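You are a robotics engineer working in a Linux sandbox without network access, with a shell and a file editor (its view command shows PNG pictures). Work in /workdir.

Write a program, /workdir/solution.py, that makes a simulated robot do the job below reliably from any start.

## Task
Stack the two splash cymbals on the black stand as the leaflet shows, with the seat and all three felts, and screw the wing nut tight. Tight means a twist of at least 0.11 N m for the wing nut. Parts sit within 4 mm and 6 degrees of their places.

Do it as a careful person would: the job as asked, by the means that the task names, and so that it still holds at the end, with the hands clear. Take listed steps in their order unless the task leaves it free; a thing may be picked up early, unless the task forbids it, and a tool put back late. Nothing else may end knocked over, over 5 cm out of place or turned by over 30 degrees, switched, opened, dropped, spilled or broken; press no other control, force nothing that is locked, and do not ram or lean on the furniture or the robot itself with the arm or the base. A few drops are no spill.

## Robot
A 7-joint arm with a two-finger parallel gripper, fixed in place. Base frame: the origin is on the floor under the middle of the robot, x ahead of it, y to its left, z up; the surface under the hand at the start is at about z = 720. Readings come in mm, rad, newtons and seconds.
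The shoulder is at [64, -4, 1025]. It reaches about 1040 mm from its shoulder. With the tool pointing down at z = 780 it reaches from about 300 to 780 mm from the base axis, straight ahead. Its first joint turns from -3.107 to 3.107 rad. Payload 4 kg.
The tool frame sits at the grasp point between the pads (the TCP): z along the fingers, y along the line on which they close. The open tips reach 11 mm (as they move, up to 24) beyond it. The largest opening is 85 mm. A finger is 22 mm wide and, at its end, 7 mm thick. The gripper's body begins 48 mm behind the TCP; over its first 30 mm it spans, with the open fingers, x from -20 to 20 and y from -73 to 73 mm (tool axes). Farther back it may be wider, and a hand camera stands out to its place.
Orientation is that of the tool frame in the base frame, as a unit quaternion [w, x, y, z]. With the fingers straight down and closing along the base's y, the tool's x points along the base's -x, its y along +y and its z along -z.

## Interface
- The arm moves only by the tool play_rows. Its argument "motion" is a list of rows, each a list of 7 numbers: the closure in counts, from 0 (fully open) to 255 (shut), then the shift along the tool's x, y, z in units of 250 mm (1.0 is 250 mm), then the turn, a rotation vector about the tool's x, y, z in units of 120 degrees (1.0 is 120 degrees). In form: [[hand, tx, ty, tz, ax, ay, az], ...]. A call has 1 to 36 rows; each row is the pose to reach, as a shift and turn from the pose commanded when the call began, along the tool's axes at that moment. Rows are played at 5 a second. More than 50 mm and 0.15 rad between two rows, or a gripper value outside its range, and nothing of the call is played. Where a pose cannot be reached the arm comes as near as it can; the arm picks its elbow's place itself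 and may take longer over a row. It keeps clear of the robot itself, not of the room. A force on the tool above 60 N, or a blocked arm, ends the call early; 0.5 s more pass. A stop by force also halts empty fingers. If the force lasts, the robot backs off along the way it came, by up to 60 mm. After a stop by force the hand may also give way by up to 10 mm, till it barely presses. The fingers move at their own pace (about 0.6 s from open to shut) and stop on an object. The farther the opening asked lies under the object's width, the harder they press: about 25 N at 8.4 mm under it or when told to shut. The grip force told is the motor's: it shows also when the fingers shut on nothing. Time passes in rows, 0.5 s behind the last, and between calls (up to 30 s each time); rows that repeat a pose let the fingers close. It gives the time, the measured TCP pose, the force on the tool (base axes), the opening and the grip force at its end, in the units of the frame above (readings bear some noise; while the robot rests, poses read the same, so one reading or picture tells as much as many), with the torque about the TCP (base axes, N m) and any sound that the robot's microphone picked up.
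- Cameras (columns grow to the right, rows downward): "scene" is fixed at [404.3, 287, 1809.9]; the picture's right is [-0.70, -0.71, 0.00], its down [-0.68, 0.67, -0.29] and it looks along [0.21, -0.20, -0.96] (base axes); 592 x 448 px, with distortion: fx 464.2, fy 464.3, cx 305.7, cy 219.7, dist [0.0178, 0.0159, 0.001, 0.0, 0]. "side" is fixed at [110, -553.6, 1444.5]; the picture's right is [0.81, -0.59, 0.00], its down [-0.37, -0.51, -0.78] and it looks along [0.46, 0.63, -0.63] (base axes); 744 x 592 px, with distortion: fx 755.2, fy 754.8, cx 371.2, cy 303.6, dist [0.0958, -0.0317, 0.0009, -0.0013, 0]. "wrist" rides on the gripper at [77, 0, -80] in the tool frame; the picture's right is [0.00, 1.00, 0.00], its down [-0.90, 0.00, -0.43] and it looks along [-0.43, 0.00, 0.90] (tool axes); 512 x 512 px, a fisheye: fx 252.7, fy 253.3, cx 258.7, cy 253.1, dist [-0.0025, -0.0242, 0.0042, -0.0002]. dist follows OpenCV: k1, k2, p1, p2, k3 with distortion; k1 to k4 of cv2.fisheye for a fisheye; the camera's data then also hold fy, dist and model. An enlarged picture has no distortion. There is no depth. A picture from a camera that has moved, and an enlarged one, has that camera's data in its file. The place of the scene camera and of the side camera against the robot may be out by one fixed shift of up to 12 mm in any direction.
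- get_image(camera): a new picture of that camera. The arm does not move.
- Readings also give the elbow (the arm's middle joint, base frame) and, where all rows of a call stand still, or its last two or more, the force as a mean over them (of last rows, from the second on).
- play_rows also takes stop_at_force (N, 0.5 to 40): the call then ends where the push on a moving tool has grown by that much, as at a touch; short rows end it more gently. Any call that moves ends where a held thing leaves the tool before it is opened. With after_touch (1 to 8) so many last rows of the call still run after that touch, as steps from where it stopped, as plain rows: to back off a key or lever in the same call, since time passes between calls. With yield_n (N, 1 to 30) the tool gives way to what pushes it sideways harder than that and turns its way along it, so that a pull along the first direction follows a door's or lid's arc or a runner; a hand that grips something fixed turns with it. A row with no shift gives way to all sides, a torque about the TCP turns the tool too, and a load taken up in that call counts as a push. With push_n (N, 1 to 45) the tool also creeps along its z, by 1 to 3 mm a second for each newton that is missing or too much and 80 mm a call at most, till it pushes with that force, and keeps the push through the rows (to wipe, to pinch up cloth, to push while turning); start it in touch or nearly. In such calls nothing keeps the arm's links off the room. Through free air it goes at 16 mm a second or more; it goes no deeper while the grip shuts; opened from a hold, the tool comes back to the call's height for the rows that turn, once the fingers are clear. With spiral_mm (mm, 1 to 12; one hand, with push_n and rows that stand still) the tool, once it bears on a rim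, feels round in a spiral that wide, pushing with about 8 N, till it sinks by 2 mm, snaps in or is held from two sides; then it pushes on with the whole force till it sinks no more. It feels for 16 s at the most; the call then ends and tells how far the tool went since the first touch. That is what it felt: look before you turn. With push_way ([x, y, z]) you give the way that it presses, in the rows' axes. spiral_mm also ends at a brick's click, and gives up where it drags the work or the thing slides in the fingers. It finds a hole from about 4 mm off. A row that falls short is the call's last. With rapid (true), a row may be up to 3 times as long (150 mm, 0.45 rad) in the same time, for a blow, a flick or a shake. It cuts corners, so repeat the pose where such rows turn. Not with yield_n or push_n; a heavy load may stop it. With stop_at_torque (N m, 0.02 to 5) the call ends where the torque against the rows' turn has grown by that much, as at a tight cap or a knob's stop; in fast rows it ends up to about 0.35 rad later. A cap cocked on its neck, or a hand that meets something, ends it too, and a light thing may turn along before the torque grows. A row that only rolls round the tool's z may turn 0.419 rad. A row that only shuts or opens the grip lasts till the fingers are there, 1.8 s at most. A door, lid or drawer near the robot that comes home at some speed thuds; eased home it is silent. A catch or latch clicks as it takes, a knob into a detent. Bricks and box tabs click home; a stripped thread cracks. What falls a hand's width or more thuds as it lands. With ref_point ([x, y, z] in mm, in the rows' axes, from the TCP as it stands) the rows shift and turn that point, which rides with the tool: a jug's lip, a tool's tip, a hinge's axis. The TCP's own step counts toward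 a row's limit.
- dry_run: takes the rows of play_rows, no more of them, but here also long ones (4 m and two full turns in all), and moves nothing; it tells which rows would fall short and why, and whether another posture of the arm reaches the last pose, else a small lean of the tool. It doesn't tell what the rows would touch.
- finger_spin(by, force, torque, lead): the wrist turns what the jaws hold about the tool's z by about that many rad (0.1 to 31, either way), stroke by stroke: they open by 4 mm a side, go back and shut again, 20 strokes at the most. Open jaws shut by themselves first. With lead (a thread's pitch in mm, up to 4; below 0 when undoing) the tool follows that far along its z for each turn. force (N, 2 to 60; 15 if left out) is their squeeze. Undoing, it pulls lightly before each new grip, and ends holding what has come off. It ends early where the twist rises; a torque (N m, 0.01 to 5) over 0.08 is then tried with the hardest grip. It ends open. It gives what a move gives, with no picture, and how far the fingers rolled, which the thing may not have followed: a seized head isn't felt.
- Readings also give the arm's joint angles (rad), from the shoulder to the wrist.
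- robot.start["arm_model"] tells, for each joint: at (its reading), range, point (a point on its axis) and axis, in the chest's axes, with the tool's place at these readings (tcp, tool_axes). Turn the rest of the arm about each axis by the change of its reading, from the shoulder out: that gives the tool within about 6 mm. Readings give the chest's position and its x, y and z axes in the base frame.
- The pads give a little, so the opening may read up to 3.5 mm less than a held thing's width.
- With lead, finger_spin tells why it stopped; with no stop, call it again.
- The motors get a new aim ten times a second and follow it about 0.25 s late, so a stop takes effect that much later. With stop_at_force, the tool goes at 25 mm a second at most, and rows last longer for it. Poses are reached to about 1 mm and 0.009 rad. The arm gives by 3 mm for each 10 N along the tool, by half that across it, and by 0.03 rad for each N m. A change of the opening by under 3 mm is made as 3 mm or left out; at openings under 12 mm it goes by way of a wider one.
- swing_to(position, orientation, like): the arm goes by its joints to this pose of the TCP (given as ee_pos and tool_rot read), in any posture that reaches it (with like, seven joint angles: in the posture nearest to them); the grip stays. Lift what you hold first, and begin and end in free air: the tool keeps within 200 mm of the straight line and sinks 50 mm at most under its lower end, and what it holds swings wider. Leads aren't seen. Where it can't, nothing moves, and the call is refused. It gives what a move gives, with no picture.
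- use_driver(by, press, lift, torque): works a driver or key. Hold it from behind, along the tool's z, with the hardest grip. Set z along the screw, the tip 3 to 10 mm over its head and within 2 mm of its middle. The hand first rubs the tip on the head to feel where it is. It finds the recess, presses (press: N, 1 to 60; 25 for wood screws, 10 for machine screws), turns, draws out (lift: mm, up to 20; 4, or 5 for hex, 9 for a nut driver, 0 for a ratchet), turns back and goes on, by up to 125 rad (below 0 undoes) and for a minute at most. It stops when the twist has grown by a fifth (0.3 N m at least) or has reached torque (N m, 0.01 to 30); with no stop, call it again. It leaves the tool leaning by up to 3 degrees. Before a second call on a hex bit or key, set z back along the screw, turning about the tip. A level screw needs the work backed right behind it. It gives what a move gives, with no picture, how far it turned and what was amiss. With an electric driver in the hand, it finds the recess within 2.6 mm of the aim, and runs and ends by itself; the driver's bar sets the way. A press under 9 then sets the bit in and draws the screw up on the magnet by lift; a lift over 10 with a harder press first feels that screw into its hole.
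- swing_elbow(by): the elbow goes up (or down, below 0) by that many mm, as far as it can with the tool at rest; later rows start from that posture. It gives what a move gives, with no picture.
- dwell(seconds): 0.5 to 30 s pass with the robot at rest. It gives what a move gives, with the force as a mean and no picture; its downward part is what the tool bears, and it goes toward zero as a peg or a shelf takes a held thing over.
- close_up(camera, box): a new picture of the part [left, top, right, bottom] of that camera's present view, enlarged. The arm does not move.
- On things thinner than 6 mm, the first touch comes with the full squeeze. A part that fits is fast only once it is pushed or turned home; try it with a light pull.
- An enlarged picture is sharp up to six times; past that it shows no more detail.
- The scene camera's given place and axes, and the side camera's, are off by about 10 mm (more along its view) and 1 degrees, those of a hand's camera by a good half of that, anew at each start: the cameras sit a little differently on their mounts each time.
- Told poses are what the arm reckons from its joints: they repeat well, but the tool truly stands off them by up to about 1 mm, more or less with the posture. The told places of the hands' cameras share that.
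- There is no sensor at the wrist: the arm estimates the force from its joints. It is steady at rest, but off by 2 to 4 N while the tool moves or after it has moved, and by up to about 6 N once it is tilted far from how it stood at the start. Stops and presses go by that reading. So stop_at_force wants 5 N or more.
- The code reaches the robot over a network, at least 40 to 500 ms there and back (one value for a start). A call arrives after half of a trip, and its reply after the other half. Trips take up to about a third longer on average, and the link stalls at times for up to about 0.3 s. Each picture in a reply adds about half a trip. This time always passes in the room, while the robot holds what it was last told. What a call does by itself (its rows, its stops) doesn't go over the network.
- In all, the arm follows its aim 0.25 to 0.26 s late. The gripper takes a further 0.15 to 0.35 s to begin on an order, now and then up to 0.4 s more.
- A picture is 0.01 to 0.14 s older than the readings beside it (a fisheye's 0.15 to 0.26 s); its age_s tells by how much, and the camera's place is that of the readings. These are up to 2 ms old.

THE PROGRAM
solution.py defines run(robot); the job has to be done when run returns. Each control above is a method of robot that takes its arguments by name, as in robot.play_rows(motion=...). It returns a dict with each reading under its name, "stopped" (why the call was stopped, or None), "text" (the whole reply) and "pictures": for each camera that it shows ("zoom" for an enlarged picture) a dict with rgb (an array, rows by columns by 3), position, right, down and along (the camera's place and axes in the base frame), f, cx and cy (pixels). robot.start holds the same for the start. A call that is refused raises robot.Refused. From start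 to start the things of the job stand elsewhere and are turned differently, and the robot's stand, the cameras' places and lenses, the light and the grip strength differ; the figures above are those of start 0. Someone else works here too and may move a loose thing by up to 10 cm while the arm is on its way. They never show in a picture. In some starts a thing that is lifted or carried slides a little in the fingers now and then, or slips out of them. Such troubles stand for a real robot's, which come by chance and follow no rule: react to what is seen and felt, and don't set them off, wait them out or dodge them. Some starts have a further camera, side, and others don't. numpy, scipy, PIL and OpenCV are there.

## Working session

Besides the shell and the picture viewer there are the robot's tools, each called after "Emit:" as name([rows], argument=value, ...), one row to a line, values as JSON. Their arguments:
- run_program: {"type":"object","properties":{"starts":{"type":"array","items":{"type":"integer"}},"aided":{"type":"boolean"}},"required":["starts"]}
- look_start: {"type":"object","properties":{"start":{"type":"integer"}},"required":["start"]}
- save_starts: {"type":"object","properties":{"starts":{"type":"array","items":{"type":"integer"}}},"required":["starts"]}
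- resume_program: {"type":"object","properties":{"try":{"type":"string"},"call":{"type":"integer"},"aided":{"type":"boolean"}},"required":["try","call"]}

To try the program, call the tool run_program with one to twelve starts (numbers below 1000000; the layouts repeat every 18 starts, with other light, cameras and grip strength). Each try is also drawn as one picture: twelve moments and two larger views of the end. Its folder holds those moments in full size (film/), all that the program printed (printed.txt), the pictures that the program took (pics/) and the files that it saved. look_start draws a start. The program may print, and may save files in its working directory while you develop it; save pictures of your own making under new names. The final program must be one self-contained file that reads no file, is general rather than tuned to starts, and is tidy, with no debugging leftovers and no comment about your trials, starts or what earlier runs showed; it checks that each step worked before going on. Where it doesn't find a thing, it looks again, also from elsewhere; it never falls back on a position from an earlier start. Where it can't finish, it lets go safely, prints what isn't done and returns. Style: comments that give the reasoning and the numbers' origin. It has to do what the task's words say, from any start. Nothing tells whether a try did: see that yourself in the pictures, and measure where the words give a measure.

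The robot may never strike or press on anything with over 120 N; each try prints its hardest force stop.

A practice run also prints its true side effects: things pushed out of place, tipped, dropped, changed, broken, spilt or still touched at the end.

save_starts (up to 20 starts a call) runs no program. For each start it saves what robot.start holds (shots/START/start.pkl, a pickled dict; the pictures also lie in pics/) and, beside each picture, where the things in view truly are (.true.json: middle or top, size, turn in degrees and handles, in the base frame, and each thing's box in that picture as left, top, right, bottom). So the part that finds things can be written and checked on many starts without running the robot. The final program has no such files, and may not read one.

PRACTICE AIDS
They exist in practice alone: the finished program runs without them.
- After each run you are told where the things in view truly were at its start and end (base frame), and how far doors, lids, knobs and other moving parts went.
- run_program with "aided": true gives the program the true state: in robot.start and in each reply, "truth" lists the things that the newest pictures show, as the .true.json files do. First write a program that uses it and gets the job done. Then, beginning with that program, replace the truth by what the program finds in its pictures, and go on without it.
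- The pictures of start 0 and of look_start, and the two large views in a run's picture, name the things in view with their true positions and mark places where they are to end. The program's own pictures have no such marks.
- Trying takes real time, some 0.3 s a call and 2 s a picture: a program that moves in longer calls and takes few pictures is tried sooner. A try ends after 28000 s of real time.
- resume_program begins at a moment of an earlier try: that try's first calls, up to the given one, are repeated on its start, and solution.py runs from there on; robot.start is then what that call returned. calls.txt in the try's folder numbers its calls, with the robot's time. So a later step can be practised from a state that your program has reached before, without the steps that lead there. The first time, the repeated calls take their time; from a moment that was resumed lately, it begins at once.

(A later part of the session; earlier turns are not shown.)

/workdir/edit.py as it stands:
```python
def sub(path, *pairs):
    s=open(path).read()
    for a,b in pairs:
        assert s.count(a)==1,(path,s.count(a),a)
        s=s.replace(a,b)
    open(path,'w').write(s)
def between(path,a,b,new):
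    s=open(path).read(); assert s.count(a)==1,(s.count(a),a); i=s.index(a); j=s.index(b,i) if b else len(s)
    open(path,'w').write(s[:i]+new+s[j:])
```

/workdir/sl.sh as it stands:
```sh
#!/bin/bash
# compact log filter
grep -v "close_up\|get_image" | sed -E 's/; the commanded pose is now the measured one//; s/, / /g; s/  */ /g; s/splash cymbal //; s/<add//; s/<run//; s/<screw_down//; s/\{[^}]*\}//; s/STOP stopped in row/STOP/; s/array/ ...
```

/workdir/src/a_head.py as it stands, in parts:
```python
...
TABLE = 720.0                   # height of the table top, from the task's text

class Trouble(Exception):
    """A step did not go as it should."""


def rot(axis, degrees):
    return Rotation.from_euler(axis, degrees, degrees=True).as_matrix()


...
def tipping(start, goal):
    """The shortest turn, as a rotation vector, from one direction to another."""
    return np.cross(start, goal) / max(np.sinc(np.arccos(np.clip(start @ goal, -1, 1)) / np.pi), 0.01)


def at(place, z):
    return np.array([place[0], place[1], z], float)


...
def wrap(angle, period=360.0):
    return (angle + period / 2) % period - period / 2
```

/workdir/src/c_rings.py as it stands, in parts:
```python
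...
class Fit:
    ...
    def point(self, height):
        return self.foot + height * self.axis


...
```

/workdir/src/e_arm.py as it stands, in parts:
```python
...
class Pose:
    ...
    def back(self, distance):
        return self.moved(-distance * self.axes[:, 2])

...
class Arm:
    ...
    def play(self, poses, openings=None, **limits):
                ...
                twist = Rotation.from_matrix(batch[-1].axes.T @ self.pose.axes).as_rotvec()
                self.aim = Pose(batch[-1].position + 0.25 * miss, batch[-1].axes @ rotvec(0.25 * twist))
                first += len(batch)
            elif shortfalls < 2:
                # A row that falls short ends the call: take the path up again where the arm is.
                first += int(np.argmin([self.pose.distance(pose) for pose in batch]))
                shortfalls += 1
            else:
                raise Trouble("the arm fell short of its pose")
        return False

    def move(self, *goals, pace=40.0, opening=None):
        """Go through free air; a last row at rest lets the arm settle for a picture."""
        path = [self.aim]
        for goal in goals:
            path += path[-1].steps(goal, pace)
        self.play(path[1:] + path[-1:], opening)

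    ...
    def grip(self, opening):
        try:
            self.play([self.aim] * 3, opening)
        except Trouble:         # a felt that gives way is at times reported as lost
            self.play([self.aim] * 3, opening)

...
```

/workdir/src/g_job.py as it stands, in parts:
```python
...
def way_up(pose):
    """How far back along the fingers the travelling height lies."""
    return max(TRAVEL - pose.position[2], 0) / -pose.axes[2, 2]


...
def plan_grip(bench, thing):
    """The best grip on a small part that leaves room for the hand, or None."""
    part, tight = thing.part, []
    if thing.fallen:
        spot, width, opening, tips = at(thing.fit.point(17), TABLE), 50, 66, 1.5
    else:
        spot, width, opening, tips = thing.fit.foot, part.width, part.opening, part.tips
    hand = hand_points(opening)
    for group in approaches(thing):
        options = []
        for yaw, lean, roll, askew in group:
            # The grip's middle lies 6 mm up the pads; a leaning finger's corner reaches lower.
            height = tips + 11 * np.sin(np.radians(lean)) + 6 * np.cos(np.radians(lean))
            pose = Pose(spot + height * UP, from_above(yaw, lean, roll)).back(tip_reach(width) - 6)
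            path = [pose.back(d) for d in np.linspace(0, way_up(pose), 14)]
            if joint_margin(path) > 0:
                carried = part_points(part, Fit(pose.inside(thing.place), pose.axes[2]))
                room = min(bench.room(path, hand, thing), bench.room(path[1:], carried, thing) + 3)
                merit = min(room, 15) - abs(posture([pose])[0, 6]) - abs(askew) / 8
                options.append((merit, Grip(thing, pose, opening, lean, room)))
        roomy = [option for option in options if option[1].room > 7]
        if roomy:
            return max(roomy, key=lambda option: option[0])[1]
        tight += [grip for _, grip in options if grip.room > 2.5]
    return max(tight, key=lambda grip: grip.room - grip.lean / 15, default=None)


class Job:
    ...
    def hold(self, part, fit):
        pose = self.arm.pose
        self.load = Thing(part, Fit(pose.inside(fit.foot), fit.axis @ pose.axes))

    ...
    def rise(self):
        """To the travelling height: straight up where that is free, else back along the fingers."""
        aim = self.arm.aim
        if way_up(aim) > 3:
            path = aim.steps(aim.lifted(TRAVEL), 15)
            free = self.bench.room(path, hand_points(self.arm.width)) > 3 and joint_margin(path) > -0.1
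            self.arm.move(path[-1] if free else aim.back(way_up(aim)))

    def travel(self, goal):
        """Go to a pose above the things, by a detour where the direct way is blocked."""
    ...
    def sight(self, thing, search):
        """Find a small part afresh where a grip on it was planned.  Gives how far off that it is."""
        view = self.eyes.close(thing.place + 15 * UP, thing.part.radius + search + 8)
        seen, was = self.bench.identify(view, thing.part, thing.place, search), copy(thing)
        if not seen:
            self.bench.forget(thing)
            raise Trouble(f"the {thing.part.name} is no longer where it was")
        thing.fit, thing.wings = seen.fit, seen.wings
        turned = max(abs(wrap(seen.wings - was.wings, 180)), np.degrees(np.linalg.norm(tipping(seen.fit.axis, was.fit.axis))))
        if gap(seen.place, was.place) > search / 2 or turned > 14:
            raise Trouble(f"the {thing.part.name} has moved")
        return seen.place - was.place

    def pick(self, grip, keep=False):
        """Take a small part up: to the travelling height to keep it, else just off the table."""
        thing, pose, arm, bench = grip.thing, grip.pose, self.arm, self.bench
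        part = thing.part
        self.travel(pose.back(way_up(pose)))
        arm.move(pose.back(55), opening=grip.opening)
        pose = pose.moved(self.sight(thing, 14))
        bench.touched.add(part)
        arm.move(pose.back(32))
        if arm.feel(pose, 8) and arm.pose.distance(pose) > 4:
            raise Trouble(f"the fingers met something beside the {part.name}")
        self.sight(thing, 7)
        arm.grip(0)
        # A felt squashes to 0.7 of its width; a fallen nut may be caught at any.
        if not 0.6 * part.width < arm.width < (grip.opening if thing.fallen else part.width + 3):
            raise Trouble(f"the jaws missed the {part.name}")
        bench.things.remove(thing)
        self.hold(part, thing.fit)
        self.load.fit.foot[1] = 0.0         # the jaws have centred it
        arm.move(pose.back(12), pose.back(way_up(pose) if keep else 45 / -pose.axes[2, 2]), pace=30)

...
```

```bash
cd /workdir; sed -n 82,100p runs/020_start41/log.txt | W=200 ./sl.sh; echo; sed -n 290,330p runs/020_start41/log.txt | W=170 ./sl.sh; echo; sed -n 63,101p runs/020_start46/log.txt | W=170 ./sl.sh
```

```text
 54.1 PRINT TAKEN upright after 0
 60.5 #36 swing<travel 0 p [640.4 -220.1 936.3] F [-0.4 1.1 0.4] Tz 0.07 w 21.9 41.9 q3/7 0.037 -0.648 
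 60.5 TRUE wing nut [641.0 -221.0 922.0] tilt 0 yaw -65.0 [909.0 934.0]
 62.4 #37 move<_run 6 p [639.2 -219.6 847.0] F [1.3 1.7 -0.6] Tz 0.21 w 21.9 41.1 q3/7 0.227 -0.717 
 62.4 TRUE wing nut [633.0 -224.0 834.0] tilt 31 yaw -64.0 [817.0 852.0]
 63.5 #38 move<_run 3 p [639.4 -221.1 846.9] F [1.0 1.5 -1.7] Tz 0.2 w 21.9 41.8 q3/7 0.218 -0.714 
 63.5 TRUE wing nut [633.0 -225.0 835.0] tilt 31 yaw -64.0 [817.0 852.0]
 64.6 #39 move<_run 3 p [640.5 -219.1 848.1] F [1.4 1.9 -1.0] Tz 0.22 w 21.9 41.8 q3/7 0.22 -0.724 
 64.6 TRUE wing nut [634.0 -224.0 835.0] tilt 31 yaw -64.0 [818.0 853.0]
 64.6 PRINT the arm fell short of its pose
 65.8 #40 grip<withdraw<_run 3 p [640.5 -219.1 847.9] F [1.4 1.9 -0.8] Tz 0.22 w 21.9 42.0 q3/7 0.22 -0.724 
 67.7 #41 move<rise<withdraw 4 p [644.6 -217.2 855.4] F [0.2 3.1 -0.3] Tz 0.2 w 21.9 41.1 q3/7 0.157 -0.716 
 67.7 TRUE wing nut [639.0 -222.0 843.0] tilt 30 yaw -63.0 [825.0 861.0]
 69.5 #42 move<rise<withdraw 4 p [646.5 -214.6 860.8] F [0.1 2.7 -0.2] Tz 0.16 w 21.9 42.3 q3/7 0.159 -0.712 
 69.5 TRUE wing nut [641.0 -219.0 848.0] tilt 30 yaw -63.0 [830.0 866.0]
 70.8 #43 move<rise<withdraw 4 p [647.9 -214.3 863.1] F [0.1 2.8 -0.5] Tz 0.24 w 21.9 41.8 q3/7 0.119 -0.719 
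 70.8 TRUE wing nut [642.0 -219.0 851.0] tilt 30 yaw -63.0 [832.0 869.0]
 70.8 PRINT the arm fell short of its pose
 72.0 #44 grip<withdraw<_run 3 p [647.9 -214.4 863.2] F [0.2 2.8 -0.5] Tz 0.23 w 21.9 41.6 q3/7 0.119 -0.719 

 225.4 BENCH [717.1 -31.1 720. ] [('seat' [859.0 -123.0] 0.0) ('large' [732.0 275.0] 0.0) ('small' [796.0 -330.0] 0.0) ('felt' [560.0 19.0] 0.0) ('felt' [534.0 -224.0] 0.
 242.2 #144 swing<travel 0 p [660.2 -180.2 1019.6] F [-1.9 1.6 0.1] Tz 0.11 w 85.2 0.1 q3/7 0.003 0.058 
 242.2 FIND f068 find_stand<update<survey stand [711.4 -30.9 720. ] d [-5.7 0.2 0. ] tilt 0.0 sup 0.83
 242.2 FIND f069 identify<find_grey_parts<update nut [ 563.2 -155.8 720. ] d [-6.8 -9.8 0. ] tilt 0.0 sup 0.50
 242.2 FALLEN f070 identify<find_grey_parts<update [ 580.3 -148.6 731. ] dir -61 tilt 80 sup 0.74
 242.2 BENCH [717.1 -31.1 720. ] [('seat' [859.0 -123.0] 0.0) ('felt' [560.0 19.0] 0.0) ('large' [731.0 275.0] 0.0) ('small' [794.0 -330.0] 0.0) ('felt' [714.0 -161.0] 0.
 242.2 GRIP wing nut [ 574.7 -138.3 728.9] (15 19 ([-0.4 1. 0. 1.2 -0.2 1.1 -0.6]))
 248.4 #148 swing<travel 0 p [609.0 -201.4 936.0] F [-1.3 0.9 -0.6] Tz -0.07 w 85.2 0.1 q3/7 0.035 -0.621 
 250.0 #149 move<pick<take 5 p [590.7 -169.1 797.3] F [0.8 1.0 -1.9] Tz 0.05 w 66.5 0.0 q3/7 0.002 -0.593 
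 250.0 FIND f071 identify<sight<pick nut [ 584. -154.9 720. ] d [ 3.6 -6.2 0. ] tilt 0.0 sup 0.78
 250.0 FALLEN f072 identify<sight<pick [ 579.5 -146.7 731. ] dir -63 tilt 89 sup 0.77
 252.4 #151 move<pick<take 2 p [587.3 -162.7 776.7] F [0.2 0.4 -1.5] Tz 0.12 w 66.5 0.0 q3/7 0.0 -0.592 
 254.4 #152 feel<pick<take 7  p [583.8 -155.3 744.7] F [-0.1 1.6 -0.9] Tz 0.14 w 66.5 0.1 q3/7 -0.002 -0.585 
 254.4 FIND f073 identify<sight<pick nut [ 583.4 -153.9 720. ] d [ 3.8 -7.1 0. ] tilt 0.0 sup 0.61
 254.4 FALLEN f074 identify<sight<pick [ 579.4 -145.8 731. ] dir -60 tilt 90 sup 0.85
 258.4 #154 grip<pick<take 3 p [584.4 -154.4 746.3] F [0.9 1.1 3.2] Tz -0.1 w 0.0 32.2 q3/7 -0.002 -0.586 
 258.4 TRUE wing nut [558.0 -126.0 731.0] tilt 90 yaw -5.0 [713.0 748.0]
 258.4 PRINT the jaws missed the wing nut
 260.4 #155 move<rise<withdraw 6 p [609.0 -199.7 935.7] F [0.8 1.6 -1.3] Tz -0.02 w 0.0 32.3 q3/7 0.024 -0.621 
 260.4 TRUE wing nut [565.0 -127.0 731.0] tilt 90 yaw -4.0 [712.0 750.0]
 264.5 #156 swing<travel 0 p [399.7 0.3 1060.5] F [-2.2 1.7 0.1] Tz -0.03 w 0.0 32.3 q3/7 -0.003 0.012 
 266.4 #157 grip<overlook<survey 3 p [399.9 0.2 1060.4] F [-2.1 1.8 -0.1] Tz -0.02 w 84.8 0.1 q3/7 -0.003 0.012 
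 266.4 FIND f075 find_stand<update<overlook stand [716.8 -32.9 720. ] d [-0.3 -1.8 0. ] tilt 0.0 sup 0.77
 266.4 BENCH [717.1 -31.1 720. ] [('seat' [859.0 -123.0] 0.0) ('wing' [579.0 -146.0] 'FALLEN') ('large' [731.0 275.0] 0.0) ('small' [796.0 -329.0] 0.0) ('felt' [559.0 19.
 266.4 GRIP wing nut [ 573.5 -135.4 730.9] (15 20 ([-0.4 1. 0. 1.2 -0.2 1.1 -0.6]))
 271.6 #160 swing<travel 0 p [609.0 -198.3 936.4] F [-0.1 1.4 -1.0] Tz 0.09 w 84.8 0.0 q3/7 0.01 -0.613 
 273.3 #161 move<pick<take 5 p [590.4 -166.1 797.7] F [0.0 0.7 -1.3] Tz 0.03 w 66.0 0.0 q3/7 0.007 -0.581 
 273.3 FIND f076 identify<sight<pick nut [ 582.7 -142.3 720. ] d [3.2 3.6 0. ] tilt 0.0 sup 0.58
 273.3 FALLEN f077 identify<sight<pick [ 563.2 -136.7 731. ] dir 82 tilt 104 sup 0.53
 273.3 PRINT the wing nut is no longer where it was
 276.4 #163 move<rise<withdraw 5 p [591.2 -165.9 936.4] F [0.8 1.8 -1.0] Tz 0.11 w 66.0 0.0 q3/7 0.017 -0.63 
 280.1 #164 swing<travel 0 p [400.0 0.4 1060.5] F [-0.7 3.2 -0.3] Tz -0.09 w 66.0 0.0 q3/7 -0.005 0.009 
 281.7 #165 grip<overlook<survey 3 p [400.1 0.4 1060.4] F [-0.7 3.2 -0.3] Tz -0.09 w 84.8 0.1 q3/7 -0.003 0.009 

 63.3 PRINT DROPPED
 67.1 #30 swing<travel 0 p [399.8 0.5 1059.8] F [2.1 1.2 -1.5] Tz -0.05 w 85.2 0.1 q3/7 -0.005 0.014 
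 67.1 FIND f013 find_stand<update<overlook stand [692.6 -7.5 720. ] d [-1.1 -2.1 0. ] tilt 0.0 sup 0.86
 67.1 FIND f014 identify<find_grey_parts<update nut [467.5 83.4 720. ] d [ -4.5 -10.6 0. ] tilt 0.0 sup 0.45
 67.1 FALLEN f015 identify<find_grey_parts<update [472.7 88.3 731. ] dir -141 tilt 85 sup 0.92
 67.1 BENCH [693.7 -5.4 720. ] [('seat' [719.0 140.0] 0.0) ('large' [581.0 309.0] 0.0) ('small' [755.0 -212.0] 0.0) ('felt' [460.0 -54.0] 0.0) ('felt' [635.0 -148.0] 0.0)
 67.1 GRIP wing nut [482. 95.8 729.9] (15 58 ([ 0.1 0.7 0. 2.2 -1.2 0.2 -1.2]))
 76.8 #34 swing<travel 0 p [430.3 45.0 936.2] F [1.2 -0.4 -1.1] Tz 0.16 w 85.2 0.1 q3/7 0.056 -2.047 
 78.5 #35 move<pick<take 5 p [457.1 71.7 797.9] F [1.6 -0.3 -1.1] Tz 0.2 w 66.5 0.1 q3/7 -0.126 -1.901 
 78.5 FIND f016 identify<sight<pick nut [462.3 78.1 720. ] d [-10.4 -10.2 0. ] tilt 0.0 sup 0.62
 78.5 FALLEN f017 identify<sight<pick [474.6 91.5 731. ] dir -140 tilt 89 sup 0.82
 81.0 #37 move<pick<take 2 p [462.5 79.6 775.4] F [1.7 0.4 -0.6] Tz 0.1 w 66.5 0.1 q3/7 -0.15 -1.894 
 83.1 #38 feel<pick<take 7  p [469.1 84.4 745.1] F [1.9 -0.8 -1.5] Tz 0.27 w 66.5 0.0 q3/7 -0.204 -1.869 
 83.1 FIND f018 identify<sight<pick nut [467.7 84.8 720. ] d [-6.9 -6.7 0. ] tilt 0.0 sup 0.70
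 83.1 FALLEN f019 identify<sight<pick [474.8 92.3 731. ] dir -141 tilt 91 sup 0.84
 87.2 #40 grip<pick<take 3 p [468.5 85.6 746.4] F [0.0 -1.3 4.3] Tz 0.25 w 4.8 36.3 q3/7 -0.208 -1.868 
 87.2 TRUE wing nut [493.0 113.0 733.0] tilt 0 yaw 47.0 [720.0 745.0]
 87.2 PRINT the jaws missed the wing nut
 89.2 #41 grip<withdraw<_run 3 p [468.3 85.6 746.5] F [1.2 -0.5 -1.5] Tz 0.22 w 18.7 0.5 q3/7 -0.206 -1.869 
 89.2 TRUE wing nut [493.0 113.0 732.0] tilt 0 yaw 47.0 [720.0 745.0]
 91.1 #42 move<rise<withdraw 6 p [432.8 48.3 935.6] F [2.4 -0.1 -1.5] Tz 0.06 w 18.7 0.0 q3/7 0.096 -2.049 
 97.9 #43 swing<travel 0 p [399.7 -0.0 1060.4] F [2.6 -0.8 -1.6] Tz 0.18 w 18.7 0.1 q3/7 0.021 -0.017 
 100.0 #44 grip<overlook<survey 3 p [399.7 -0.0 1060.3] F [2.5 -0.9 -1.6] Tz 0.18 w 85.2 0.1 q3/7 0.021 -0.017 
 100.0 FIND f020 find_stand<update<overlook stand [692.9 -7.8 720. ] d [-0.9 -2.3 0. ] tilt 0.0 sup 0.87
 100.0 BENCH [693.7 -5.4 720. ] [('seat' [719.0 140.0] 0.0) ('wing' [475.0 92.0] 'FALLEN') ('large' [581.0 309.0] 0.0) ('small' [755.0 -212.0] 0.0) ('felt' [460.0 -54.0] 
 100.0 GRIP wing nut [484.1 99.9 731.2] (15 60 ([ 0.1 0.7 0. 2.2 -1.2 0.2 -1.2]))
 107.9 #47 swing<travel 0 p [433.8 48.6 935.8] F [1.5 -0.1 -1.8] Tz 0.1 w 85.2 0.1 q3/7 0.031 -2.056 
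 109.6 #48 move<pick<take 5 p [458.8 75.6 798.7] F [1.4 -0.6 -1.4] Tz 0.09 w 66.5 0.1 q3/7 -0.115 -1.888 
 109.6 FIND f021 identify<sight<pick nut [471.8 98.9 720. ] d [-3. 6.6 0. ] tilt 0.0 sup 0.63
 109.6 FALLEN f022 identify<sight<pick [476.4 98.8 731. ] dir 93 tilt 89 sup 0.44
 109.6 PRINT the wing nut is no longer where it was
```

```bash
cd /workdir; ls runs/020_start41 | head -8; sed -n 36,46p runs/020_start41/calls.txt | cut -c1-400; sed -n 100,135p runs/020_start41/log.txt | grep -v TRUE | W=130 ./sl.sh
```

```text
calls.txt
data.pkl
f001_find_stand_stand.jpg
f002_identify_seat.jpg
f003_identify_nut.jpg
f004_identify_nut.jpg
f005_find_stand_stand.jpg
f006_find_stand_stand.jpg
36 60.5 s swing_to
37 62.4 s play_rows
38 63.5 s play_rows
39 64.6 s play_rows
40 65.8 s play_rows
41 67.7 s play_rows
42 69.5 s play_rows
43 70.8 s play_rows
44 72.0 s play_rows
45 73.7 s play_rows
46 74.9 s play_rows
 72.0 #44 grip<withdraw<_run 3 p [647.9 -214.4 863.2] F [0.2 2.8 -0.5] Tz 0.23 w 21.9 41.6 q3/7 0.119 -0.719 
 73.7 #45 move<rise<withdraw 4 p [650.1 -211.6 870.1] F [-0.2 2.0 0.1] Tz 0.13 w 21.9 41.9 q3/7 0.119 -0.712 
 74.9 #46 move<rise<withdraw 4 p [651.8 -210.4 873.1] F [-0.4 2.3 -0.7] Tz 0.25 w 21.9 41.7 q3/7 0.12 -0.719 
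 75.9 #47 move<rise<withdraw 4 p [651.7 -210.4 873.7] F [-0.7 2.5 -0.7] Tz 0.24 w 21.9 42.0 q3/7 0.12 -0.717 
 75.9 PRINT the arm fell short of its pose
 77.1 #48 grip<withdraw<_run 3 p [651.7 -210.4 873.8] F [-0.7 2.5 -0.6] Tz 0.24 w 21.9 41.4 q3/7 0.12 -0.717 
 78.6 #49 move<rise<withdraw 3 p [655.1 -207.6 882.1] F [-1.3 2.0 -1.5] Tz 0.17 w 21.9 41.8 q3/7 0.122 -0.712 
 80.1 #50 move<rise<withdraw 3 p [656.9 -204.7 888.5] F [-0.8 1.2 -1.3] Tz 0.08 w 21.9 42.0 q3/7 0.086 -0.721 
 81.1 #51 move<rise<withdraw 3 p [656.8 -204.9 889.3] F [-1.0 1.3 -1.2] Tz 0.06 w 21.9 42.4 q3/7 0.086 -0.721 
 81.1 PRINT the arm fell short of its pose
 82.3 #52 grip<withdraw<_run 3 p [656.8 -204.9 889.3] F [-1.1 1.4 -1.2] Tz 0.06 w 21.9 42.1 q3/7 0.086 -0.721 
 84.0 #53 move<rise<withdraw 3 p [659.5 -202.3 895.7] F [-1.6 1.4 -0.5] Tz 0.21 w 21.9 42.3 q3/7 0.089 -0.721 
 85.1 #54 move<rise<withdraw 3 p [660.9 -201.2 899.0] F [-1.6 1.9 -1.2] Tz 0.21 w 21.9 42.0 q3/7 0.066 -0.719 
 86.4 #55 move<rise<withdraw 3 p [662.4 -200.0 903.4] F [-1.2 1.2 -1.4] Tz 0.13 w 21.9 41.4 q3/7 0.072 -0.717 
 86.4 PRINT the arm fell short of its pose
 87.6 #56 grip<withdraw<_run 3 p [662.5 -200.0 903.7] F [-1.1 1.3 -1.3] Tz 0.13 w 21.9 42.0 q3/7 0.072 -0.717 
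 89.3 #57 move<rise<withdraw 2 p [665.1 -196.3 913.1] F [-1.3 1.4 0.3] Tz 0.21 w 21.9 41.8 q3/7 0.068 -0.73 
 90.9 #58 move<rise<withdraw 2 p [666.9 -194.7 919.2] F [-1.0 1.3 0.2] Tz 0.16 w 21.9 41.7 q3/7 0.073 -0.719 
 92.0 #59 move<rise<withdraw 2 p [667.6 -193.7 920.7] F [-0.8 1.9 -0.2] Tz 0.1 w 21.9 41.5 q3/7 0.072 -0.719 
 92.0 PRINT the arm fell short of its pose
 93.2 #60 grip<withdraw<_run 3 p [667.6 -193.7 921.0] F [-0.4 2.0 -0.1] Tz 0.17 w 21.9 41.5 q3/7 0.068 -0.724 
 94.3 #61 move<rise<withdraw 2 p [669.6 -191.4 927.5] F [-0.5 2.4 0.5] Tz 0.16 w 21.9 42.1 q3/7 0.047 -0.719 
 95.3 #62 move<rise<withdraw 2 p [669.8 -189.9 929.1] F [-0.4 2.6 0.0] Tz 0.21 w 21.9 41.7 q3/7 0.049 -0.719 
```

```bash
cd /workdir; cat > tmp/e1.py <<'EOF'
import sys; sys.path.insert(0,'/workdir')
from edit import *
sub('src/a_head.py',('''class Trouble(Exception):
    """A step did not go as it should."""
''','''class Trouble(Exception):
    """A step did not go as it should."""


class OutOfReach(Trouble):
    """The arm fell short of a pose."""
'''))
sub('src/e_arm.py',('raise Trouble("the arm fell short of its pose")','raise OutOfReach("the arm fell short of its pose")'))
sub('src/g_job.py',
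('''            self.arm.move(path[-1] if free else aim.back(way_up(aim)))
''','''            with suppress(OutOfReach):      # travel() checks the way on from wherever this ends
                self.arm.move(path[-1] if free else aim.back(way_up(aim)))
'''),
('''        spot, width, opening, tips = at(thing.fit.point(17), TABLE), 50, 66, 1.5
''','''        # One wing may lie on the table, so the finger tips have to skim that.
        spot, width, opening, tips = at(thing.fit.point(16), TABLE), 50, 66, 0.0
'''),
('''        self.sight(thing, 7)
        arm.grip(0)
''','''        self.sight(thing, 7)
        bench.things.remove(thing)          # from here on it is held, or has to be sought anew
        arm.grip(0)
'''),
('''            raise Trouble(f"the jaws missed the {part.name}")
        bench.things.remove(thing)
        self.hold(part, thing.fit)
''','''            raise Trouble(f"the jaws missed the {part.name}")
        self.hold(part, thing.fit)
'''),
('''        turned = max(abs(wrap(seen.wings - was.wings, 180)), np.degrees(np.linalg.norm(tipping(seen.fit.axis, was.fit.axis))))
''','''        tipped = np.degrees(np.linalg.norm(tipping(seen.fit.axis, was.fit.axis)))
        turned = max(abs(wrap(seen.wings - was.wings, 180)), tipped)
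'''))
EOF
python3 tmp/e1.py; ./mk.sh
```

```text
1685 solution.py
```

Emit:
run_program(starts=[42,43,49,51,52,44,47,53,55,56,57,41], aided=true)

```text
start 42: the program ran to its end; ended at 589 s after 336 calls; force stops 0; side effects: none; picture: runs/021_start42/film.png
truly, at the start (base frame, mm): cymbal stand middle [642.0, 75.0, 795.0], turned -103.0 degrees; cymbal seat middle [476.0, 37.0, 743.0], turned 171.0 degrees; cymbal felt middle [414.0, -95.0, 726.0], turned -23.0 degrees; large splash cymbal middle [630.0, 398.0, 780.0], turned -126.0 degrees; cymbal felt middle [479.0, -98.0, 726.0], turned -3.0 degrees; small splash cymbal middle [700.0, -224.0, 781.0], turned -78.0 degrees; cymbal felt middle [576.0, 242.0, 726.0], turned -25.0 degrees; wing nut middle [642.0, -99.0, 732.0], turned 129.0 degrees; cymbal rest middle [630.0, 398.0, 760.0], turned -126.0 degrees
truly, at the end (base frame, mm): cymbal stand middle [643.0, 75.0, 795.0], turned -103.0 degrees; cymbal seat middle [644.0, 75.0, 828.0], turned 169.0 degrees; cymbal felt middle [643.0, 75.0, 819.0], turned -16.0 degrees; large splash cymbal middle [643.0, 75.0, 815.0], turned -132.0 degrees; cymbal felt middle [644.0, 75.0, 833.0], turned 38.0 degrees; small splash cymbal middle [643.0, 75.0, 831.0], turned -79.0 degrees; cymbal felt middle [645.0, 75.0, 848.0], turned -75.0 degrees; wing nut middle [643.0, 75.0, 867.0], turned 135.0 degrees
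The stack is complete and the wing nut is tight.

start 43: the program ran to its end; ended at 954 s after 526 calls; force stops 0; side effects: none; picture: runs/021_start43/film.png
truly, at the start (base frame, mm): cymbal stand middle [721.0, 21.0, 795.0], turned -75.0 degrees; cymbal seat middle [532.0, 287.0, 743.0], turned 95.0 degrees; cymbal felt middle [654.0, -151.0, 726.0], turned 170.0 degrees; large splash cymbal middle [666.0, 321.0, 780.0], turned -111.0 degrees; cymbal felt middle [738.0, -150.0, 726.0], turned -6.0 degrees; small splash cymbal middle [841.0, -268.0, 781.0], turned -89.0 degrees; cymbal felt middle [737.0, 193.0, 726.0], turned -162.0 degrees; wing nut middle [891.0, 19.0, 732.0], turned 173.0 degrees; cymbal rest middle [841.0, -268.0, 760.0], turned -89.0 degrees
truly, at the end (base frame, mm): cymbal stand middle [721.0, 21.0, 795.0], turned -75.0 degrees; cymbal seat middle [722.0, 21.0, 828.0], turned 68.0 degrees; cymbal felt middle [721.0, 21.0, 819.0], turned 176.0 degrees; large splash cymbal middle [721.0, 21.0, 816.0], turned -111.0 degrees; cymbal felt middle [738.0, -150.0, 726.0], turned -6.0 degrees; small splash cymbal middle [721.0, 20.0, 832.0], turned -86.0 degrees; cymbal felt middle [722.0, 21.0, 834.0], turned 149.0 degrees; wing nut middle [641.0, -140.0, 732.0], turned 159.0 degrees
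With the seat: the seat is no longer where it was.  Looking again.
With the large cymbal: stopped in row 4: the held thing left the tool; the commanded pose is now the measured one.  Looking again.
With the small cymbal: it is not in its place.  Looking again.
With the small cymbal: the small cymbal is not on its rest.  Looking again.
With the small cymbal: the small cymbal is not on its rest.  Looking again.
With the small cymbal: the small cymbal is not on its rest.  Looking again.
With the small cymbal: the small cymbal is not on its rest.  Looking again.
With the small cymbal: the small cymbal is not on its rest.  Looking again.
With the small cymbal: the small cymbal is not on its rest.  Looking again.
With the small cymbal: the small cymbal is not on its rest.  Looking again.
With the small cymbal: the small cymbal is not on its rest.  Looking again.
With the small cymbal: the small cymbal is not on its rest.  Looking again.
With the small cymbal: the small cymbal is not on its rest.  Looking again.
With the small cymbal: the small cymbal is not on its rest.  Looking again.
Stopped: the small cymbal could not be put on.  Not in place: small cymbal, felt, wing nut.  The wing nut is not tight.

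start 49: the program ran to its end; ended at 648 s after 350 calls; force stops 0; side effects: none; picture: runs/021_start49/film.png
truly, at the start (base frame, mm): cymbal stand middle [729.0, 95.0, 795.0], turned -87.0 degrees; cymbal seat middle [720.0, 280.0, 743.0], turned 117.0 degrees; cymbal felt middle [659.0, -264.0, 726.0], turned 65.0 degrees; large splash cymbal middle [588.0, 357.0, 780.0], turned -71.0 degrees; cymbal felt middle [473.0, -99.0, 726.0], turned 109.0 degrees; small splash cymbal middle [538.0, -250.0, 781.0], turned -109.0 degrees; cymbal felt middle [511.0, 43.0, 726.0], turned 149.0 degrees; wing nut middle [610.0, 88.0, 732.0], turned -63.0 degrees; cymbal rest middle [588.0, 357.0, 760.0], turned -71.0 degrees
truly, at the end (base frame, mm): cymbal stand middle [729.0, 95.0, 795.0], turned -87.0 degrees; cymbal seat middle [730.0, 95.0, 828.0], turned 103.0 degrees; cymbal felt middle [730.0, 95.0, 834.0], turned 100.0 degrees; large splash cymbal middle [730.0, 93.0, 816.0], turned -73.0 degrees; cymbal felt middle [730.0, 94.0, 819.0], turned 107.0 degrees; small splash cymbal middle [729.0, 95.0, 832.0], turned -105.0 degrees; cymbal felt middle [769.0, 174.0, 726.0], turned -165.0 degrees; wing nut middle [610.0, 88.0, 732.0], turned -63.0 degrees; cymbal rest middle [539.0, -250.0, 760.0], turned -109.0 degrees
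With the felt: it is not in its place.  Looking again.
With the felt: no felt is in sight and in reach.  Looking again.
With the felt: no felt is in sight and in reach.  Looking again.
With the felt: no felt is in sight and in reach.  Looking again.
With the felt: no felt is in sight and in reach.  Looking again.
With the felt: no felt is in sight and in reach.  Looking again.
With the felt: no felt is in sight and in reach.  Looking again.
With the felt: no felt is in sight and in reach.  Looking again.
With the felt: no felt is in sight and in reach.  Looking again.
With the felt: no felt is in sight and in reach.  Looking again.
With the felt: no felt is in sight and in reach.  Looking again.
With the felt: no felt is in sight and in reach.  Looking again.
With the felt: no felt is in sight and in reach.  Looking again.
Stopped: the felt could not be put on.  Not in place: felt, wing nut.  The wing nut is not tight.

start 51: the program ran to its end; ended at 829 s after 478 calls; force stops 0; side effects: none; picture: runs/021_start51/film.png
truly, at the start (base frame, mm): cymbal stand middle [595.0, -60.0, 795.0], turned -94.0 degrees; cymbal seat middle [568.0, 115.0, 743.0], turned 26.0 degrees; cymbal felt middle [752.0, -174.0, 726.0], turned 16.0 degrees; large splash cymbal middle [743.0, 255.0, 780.0], turned -83.0 degrees; cymbal felt middle [565.0, -181.0, 726.0], turned -164.0 degrees; small splash cymbal middle [627.0, -342.0, 781.0], turned -83.0 degrees; cymbal felt middle [728.0, -249.0, 726.0], turned -75.0 degrees; wing nut middle [777.0, -56.0, 732.0], turned 178.0 degrees; cymbal rest middle [743.0, 255.0, 760.0], turned -83.0 degrees
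truly, at the end (base frame, mm): cymbal stand middle [595.0, -60.0, 795.0], turned -94.0 degrees; cymbal seat middle [595.0, -60.0, 828.0], turned 8.0 degrees; cymbal felt middle [595.0, -60.0, 847.0], turned 4.0 degrees; large splash cymbal middle [594.0, -60.0, 815.0], turned -83.0 degrees; cymbal felt middle [595.0, -60.0, 819.0], turned 177.0 degrees; small splash cymbal middle [594.0, -61.0, 831.0], turned -79.0 degrees; cymbal felt middle [595.0, -60.0, 833.0], turned -53.0 degrees; wing nut middle [595.0, -60.0, 866.0], turned -169.0 degrees
With the felt: stopped in row 8: the held thing left the tool; the commanded pose is now the measured one.  Looking again.
With the wing nut: stopped in row 7: the held thing left the tool; the commanded pose is now the measured one.  Looking again.
With the wing nut: the held thing left the tool; the commanded pose is now the measured one.  Looking again.
With the wing nut: the jaws missed the wing nut.  Looking again.
With the wing nut: the jaws missed the wing nut.  Looking again.
The stack is complete and the wing nut is tight.

start 52: the program ran to its end; ended at 657 s after 371 calls; force stops 0; side effects: none; picture: runs/021_start52/film.png
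truly, at the start (base frame, mm): cymbal stand middle [615.0, 38.0, 795.0], turned -93.0 degrees; cymbal seat middle [530.0, 155.0, 743.0], turned -111.0 degrees; cymbal felt middle [475.0, -87.0, 726.0], turned -70.0 degrees; large splash cymbal middle [670.0, 367.0, 780.0], turned -90.0 degrees; cymbal felt middle [745.0, -68.0, 726.0], turned 85.0 degrees; small splash cymbal middle [740.0, -276.0, 781.0], turned -74.0 degrees; cymbal felt middle [712.0, 201.0, 726.0], turned -125.0 degrees; wing nut middle [833.0, -123.0, 732.0], turned 128.0 degrees; cymbal rest middle [740.0, -276.0, 760.0], turned -74.0 degrees
truly, at the end (base frame, mm): cymbal stand middle [529.0, 4.0, 795.0], turned -93.0 degrees; cymbal seat middle [530.0, 4.0, 828.0], turned -128.0 degrees; cymbal felt middle [530.0, 4.0, 819.0], turned 40.0 degrees; large splash cymbal middle [529.0, 4.0, 815.0], turned -106.0 degrees; cymbal felt middle [530.0, 4.0, 847.0], turned 97.0 degrees; small splash cymbal middle [529.0, 4.0, 831.0], turned -62.0 degrees; cymbal felt middle [530.0, 3.0, 833.0], turned 180.0 degrees; wing nut middle [529.0, 4.0, 866.0], turned 38.0 degrees
The stack is complete and the wing nut is tight.

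start 44: the program ran to its end; ended at 724 s after 330 calls; force stops 0; side effects: none; picture: runs/021_start44/film.png
truly, at the start (base frame, mm): cymbal stand middle [633.0, 9.0, 795.0], turned -93.0 degrees; cymbal seat middle [468.0, -88.0, 743.0], turned 169.0 degrees; cymbal felt middle [604.0, 246.0, 726.0], turned 46.0 degrees; large splash cymbal middle [498.0, 246.0, 780.0], turned -72.0 degrees; cymbal felt middle [782.0, -108.0, 726.0], turned -118.0 degrees; small splash cymbal middle [570.0, -287.0, 781.0], turned -92.0 degrees; cymbal felt middle [675.0, -133.0, 726.0], turned 83.0 degrees; wing nut middle [333.0, -193.0, 732.0], turned 66.0 degrees; cymbal rest middle [498.0, 246.0, 760.0], turned -72.0 degrees; pin cap middle [461.0, 735.0, 726.0], turned -90.0 degrees
truly, at the end (base frame, mm): cymbal stand middle [632.0, 9.0, 795.0], turned -93.0 degrees; cymbal seat middle [631.0, 8.0, 828.0], turned 180.0 degrees; cymbal felt middle [631.0, 8.0, 833.0], turned 21.0 degrees; large splash cymbal middle [630.0, 9.0, 815.0], turned -86.0 degrees; cymbal felt middle [631.0, 8.0, 847.0], turned -61.0 degrees; small splash cymbal middle [632.0, 8.0, 831.0], turned -84.0 degrees; cymbal felt middle [631.0, 9.0, 819.0], turned 82.0 degrees; wing nut middle [632.0, 9.0, 866.0], turned 54.0 degrees; cymbal rest middle [499.0, 246.0, 760.0], turned -72.0 degrees
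With the felt: stopped in row 8: the held thing left the tool; the commanded pose is now the measured one.  Looking again.
The stack is complete and the wing nut is tight.

start 47: the program ran to its end; ended at 612 s after 325 calls; force stops 0; side effects: none; picture: runs/021_start47/film.png
truly, at the start (base frame, mm): cymbal stand middle [651.0, -36.0, 795.0], turned -97.0 degrees; cymbal seat middle [480.0, -145.0, 743.0], turned -117.0 degrees; cymbal felt middle [487.0, 35.0, 726.0], turned -144.0 degrees; large splash cymbal middle [620.0, 219.0, 780.0], turned -109.0 degrees; cymbal felt middle [835.0, -122.0, 726.0], turned 157.0 degrees; small splash cymbal middle [638.0, -361.0, 781.0], turned -101.0 degrees; cymbal felt middle [788.0, 81.0, 726.0], turned -139.0 degrees; wing nut middle [670.0, -194.0, 732.0], turned 111.0 degrees; cymbal rest middle [620.0, 219.0, 760.0], turned -109.0 degrees
truly, at the end (base frame, mm): cymbal stand middle [652.0, -36.0, 795.0], turned -97.0 degrees; cymbal seat middle [652.0, -36.0, 828.0], turned -87.0 degrees; cymbal felt middle [652.0, -37.0, 819.0], turned -119.0 degrees; large splash cymbal middle [651.0, -36.0, 815.0], turned -114.0 degrees; cymbal felt middle [652.0, -36.0, 833.0], turned 32.0 degrees; small splash cymbal middle [651.0, -36.0, 831.0], turned -101.0 degrees; cymbal felt middle [652.0, -36.0, 848.0], turned 158.0 degrees; wing nut middle [652.0, -36.0, 867.0], turned 144.0 degrees; cymbal rest middle [620.0, 219.0, 760.0], turned -109.0 degrees
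With the seat: the seat is no longer where it was.  Looking again.
The stack is complete and the wing nut is tight.

start 53: the program ran to its end; ended at 683 s after 370 calls; force stops 0; side effects: none; picture: runs/021_start53/film.png
truly, at the start (base frame, mm): cymbal stand middle [555.0, 65.0, 795.0], turned -102.0 degrees; cymbal seat middle [407.0, 298.0, 743.0], turned 34.0 degrees; cymbal felt middle [728.0, 108.0, 726.0], turned 174.0 degrees; large splash cymbal middle [530.0, 331.0, 780.0], turned -95.0 degrees; cymbal felt middle [430.0, 5.0, 726.0], turned -108.0 degrees; small splash cymbal middle [587.0, -249.0, 781.0], turned -91.0 degrees; cymbal felt middle [430.0, 172.0, 726.0], turned -30.0 degrees; wing nut middle [586.0, -164.0, 732.0], turned 14.0 degrees; cymbal rest middle [587.0, -249.0, 760.0], turned -91.0 degrees; cymbal rest middle [530.0, 331.0, 760.0], turned -95.0 degrees
truly, at the end (base frame, mm): cymbal stand middle [554.0, 65.0, 795.0], turned -102.0 degrees; cymbal seat middle [554.0, 65.0, 828.0], turned 17.0 degrees; cymbal felt middle [554.0, 64.0, 847.0], turned -58.0 degrees; large splash cymbal middle [553.0, 65.0, 814.0], turned -111.0 degrees; cymbal felt middle [554.0, 64.0, 833.0], turned 46.0 degrees; small splash cymbal middle [554.0, 64.0, 830.0], turned -72.0 degrees; cymbal felt middle [553.0, 65.0, 819.0], turned -48.0 degrees; wing nut middle [554.0, 65.0, 866.0], turned 95.0 degrees; cymbal rest middle [587.0, -248.0, 760.0], turned -91.0 degrees
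The stack is complete and the wing nut is tight.

start 55: the program ran to its end; ended at 915 s after 499 calls; force stops 0; side effects: none; picture: runs/021_start55/film.png
truly, at the start (base frame, mm): cymbal stand middle [686.0, -6.0, 795.0], turned -91.0 degrees; cymbal seat middle [842.0, -46.0, 743.0], turned -98.0 degrees; cymbal felt middle [629.0, 109.0, 726.0], turned -11.0 degrees; large splash cymbal middle [608.0, 271.0, 780.0], turned -79.0 degrees; cymbal felt middle [475.0, 0.0, 726.0], turned -177.0 degrees; small splash cymbal middle [765.0, -236.0, 781.0], turned -70.0 degrees; cymbal felt middle [484.0, 90.0, 726.0], turned 114.0 degrees; wing nut middle [618.0, -318.0, 732.0], turned -57.0 degrees
truly, at the end (base frame, mm): cymbal stand middle [686.0, -6.0, 795.0], turned -91.0 degrees; cymbal seat middle [686.0, -6.0, 828.0], turned -109.0 degrees; cymbal felt middle [686.0, -7.0, 834.0], turned -134.0 degrees; large splash cymbal middle [685.0, -6.0, 816.0], turned -85.0 degrees; cymbal felt middle [686.0, -6.0, 819.0], turned -164.0 degrees; small splash cymbal middle [685.0, -7.0, 832.0], turned -41.0 degrees; cymbal felt middle [705.0, -61.0, 817.0], turned -51.0 degrees; wing nut middle [618.0, -318.0, 732.0], turned -57.0 degrees
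With the felt: it is not in its place.  Looking again.
With the small cymbal: it is not in its place.  Looking again.
With the felt: no felt is in sight and in reach.  Looking again.
With the felt: no felt is in sight and in reach.  Looking again.
With the felt: no felt is in sight and in reach.  Looking again.
With the felt: no felt is in sight and in reach.  Looking again.
With the felt: no felt is in sight and in reach.  Looking again.
With the felt: no felt is in sight and in reach.  Looking again.
With the felt: no felt is in sight and in reach.  Looking again.
With the felt: no felt is in sight and in reach.  Looking again.
With the felt: no felt is in sight and in reach.  Looking again.
With the felt: no felt is in sight and in reach.  Looking again.
With the felt: no felt is in sight and in reach.  Looking again.
With the felt: no felt is in sight and in reach.  Looking again.
Stopped: the felt could not be put on.  Not in place: felt, wing nut.  The wing nut is not tight.

start 56: the program ran to its end; ended at 736 s after 369 calls; force stops 0; side effects: none; picture: runs/021_start56/film.png
truly, at the start (base frame, mm): cymbal stand middle [599.0, -30.0, 795.0], turned 130.0 degrees; cymbal seat middle [450.0, 62.0, 743.0], turned 169.0 degrees; cymbal felt middle [468.0, -171.0, 726.0], turned 17.0 degrees; large splash cymbal middle [586.0, 341.0, 780.0], turned -67.0 degrees; cymbal felt middle [595.0, -181.0, 726.0], turned 98.0 degrees; small splash cymbal middle [628.0, -275.0, 781.0], turned -90.0 degrees; cymbal felt middle [629.0, 200.0, 726.0], turned -172.0 degrees; wing nut middle [444.0, -98.0, 732.0], turned -23.0 degrees; cymbal rest middle [628.0, -275.0, 760.0], turned -90.0 degrees
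truly, at the end (base frame, mm): cymbal stand middle [600.0, -30.0, 795.0], turned 130.0 degrees; cymbal seat middle [600.0, -30.0, 828.0], turned 158.0 degrees; cymbal felt middle [600.0, -30.0, 819.0], turned 43.0 degrees; large splash cymbal middle [599.0, -30.0, 815.0], turned -88.0 degrees; cymbal felt middle [599.0, -30.0, 847.0], turned 150.0 degrees; small splash cymbal middle [599.0, -31.0, 831.0], turned -85.0 degrees; cymbal felt middle [599.0, -30.0, 833.0], turned 171.0 degrees; wing nut middle [600.0, -30.0, 866.0], turned 160.0 degrees
With the felt: the felt is no longer where it was.  Looking again.
With the felt: the felt is no longer where it was.  Looking again.
With the felt: the felt is no longer where it was.  Looking again.
The stack is complete and the wing nut is tight.

start 57: the program ran to its end; ended at 614 s after 362 calls; force stops 0; side effects: none; picture: runs/021_start57/film.png
truly, at the start (base frame, mm): cymbal stand middle [651.0, -36.0, 795.0], turned 41.0 degrees; cymbal seat middle [441.0, 173.0, 743.0], turned 175.0 degrees; cymbal felt middle [601.0, 115.0, 726.0], turned -105.0 degrees; large splash cymbal middle [544.0, 279.0, 780.0], turned -93.0 degrees; cymbal felt middle [486.0, -22.0, 726.0], turned -144.0 degrees; small splash cymbal middle [496.0, -301.0, 781.0], turned -72.0 degrees; cymbal felt middle [627.0, -220.0, 726.0], turned -175.0 degrees; wing nut middle [388.0, -60.0, 732.0], turned 84.0 degrees; cymbal rest middle [544.0, 279.0, 760.0], turned -93.0 degrees; cymbal rest middle [496.0, -301.0, 760.0], turned -72.0 degrees
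truly, at the end (base frame, mm): cymbal stand middle [650.0, -36.0, 795.0], turned 41.0 degrees; cymbal seat middle [650.0, -37.0, 828.0], turned 156.0 degrees; cymbal felt middle [650.0, -37.0, 833.0], turned 7.0 degrees; large splash cymbal middle [649.0, -37.0, 814.0], turned -108.0 degrees; cymbal felt middle [649.0, -36.0, 819.0], turned -130.0 degrees; small splash cymbal middle [649.0, -37.0, 831.0], turned -61.0 degrees; cymbal felt middle [650.0, -36.0, 847.0], turned -136.0 degrees; wing nut middle [650.0, -36.0, 866.0], turned 160.0 degrees; cymbal rest middle [544.0, 279.0, 760.0], turned -93.0 degrees
With the wing nut: stopped in row 5: the held thing left the tool; the commanded pose is now the measured one.  Looking again.
The stack is complete and the wing nut is tight.

start 41: the program ran to its end; ended at 489 s after 306 calls; force stops 0; side effects: none; picture: runs/021_start41/film.png
truly, at the start (base frame, mm): cymbal stand middle [713.0, -32.0, 795.0], turned 106.0 degrees; cymbal seat middle [858.0, -122.0, 743.0], turned -100.0 degrees; cymbal felt middle [715.0, -161.0, 726.0], turned 95.0 degrees; large splash cymbal middle [732.0, 275.0, 780.0], turned -100.0 degrees; cymbal felt middle [534.0, -222.0, 726.0], turned 152.0 degrees; small splash cymbal middle [793.0, -330.0, 781.0], turned -101.0 degrees; cymbal felt middle [561.0, 18.0, 726.0], turned 112.0 degrees; wing nut middle [647.0, -217.0, 732.0], turned 53.0 degrees
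truly, at the end (base frame, mm): cymbal stand middle [713.0, -32.0, 795.0], turned 106.0 degrees; cymbal seat middle [713.0, -32.0, 828.0], turned 34.0 degrees; cymbal felt middle [715.0, -161.0, 726.0], turned 95.0 degrees; large splash cymbal middle [712.0, -32.0, 816.0], turned -100.0 degrees; cymbal felt middle [714.0, -32.0, 819.0], turned -166.0 degrees; small splash cymbal middle [713.0, -32.0, 832.0], turned -102.0 degrees; cymbal felt middle [712.0, -32.0, 834.0], turned 118.0 degrees; wing nut middle [647.0, -217.0, 732.0], turned 53.0 degrees
With the small cymbal: it is not in its place.  Looking again.
With the small cymbal: the small cymbal is not on its rest.  Looking again.
With the small cymbal: the small cymbal is not on its rest.  Looking again.
With the small cymbal: the small cymbal is not on its rest.  Looking again.
With the small cymbal: the small cymbal is not on its rest.  Looking again.
With the small cymbal: no room to take the small cymbal.  Looking again.
With the small cymbal: no room to take the small cymbal.  Looking again.
With the small cymbal: no room to take the small cymbal.  Looking again.
With the small cymbal: no room to take the small cymbal.  Looking again.
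With the small cymbal: no room to take the small cymbal.  Looking again.
With the small cymbal: no room to take the small cymbal.  Looking again.
With the small cymbal: no room to take the small cymbal.  Looking again.
Stopped: the small cymbal could not be put on.  Not in place: small cymbal, felt, wing nut.  The wing nut is not tight.
```

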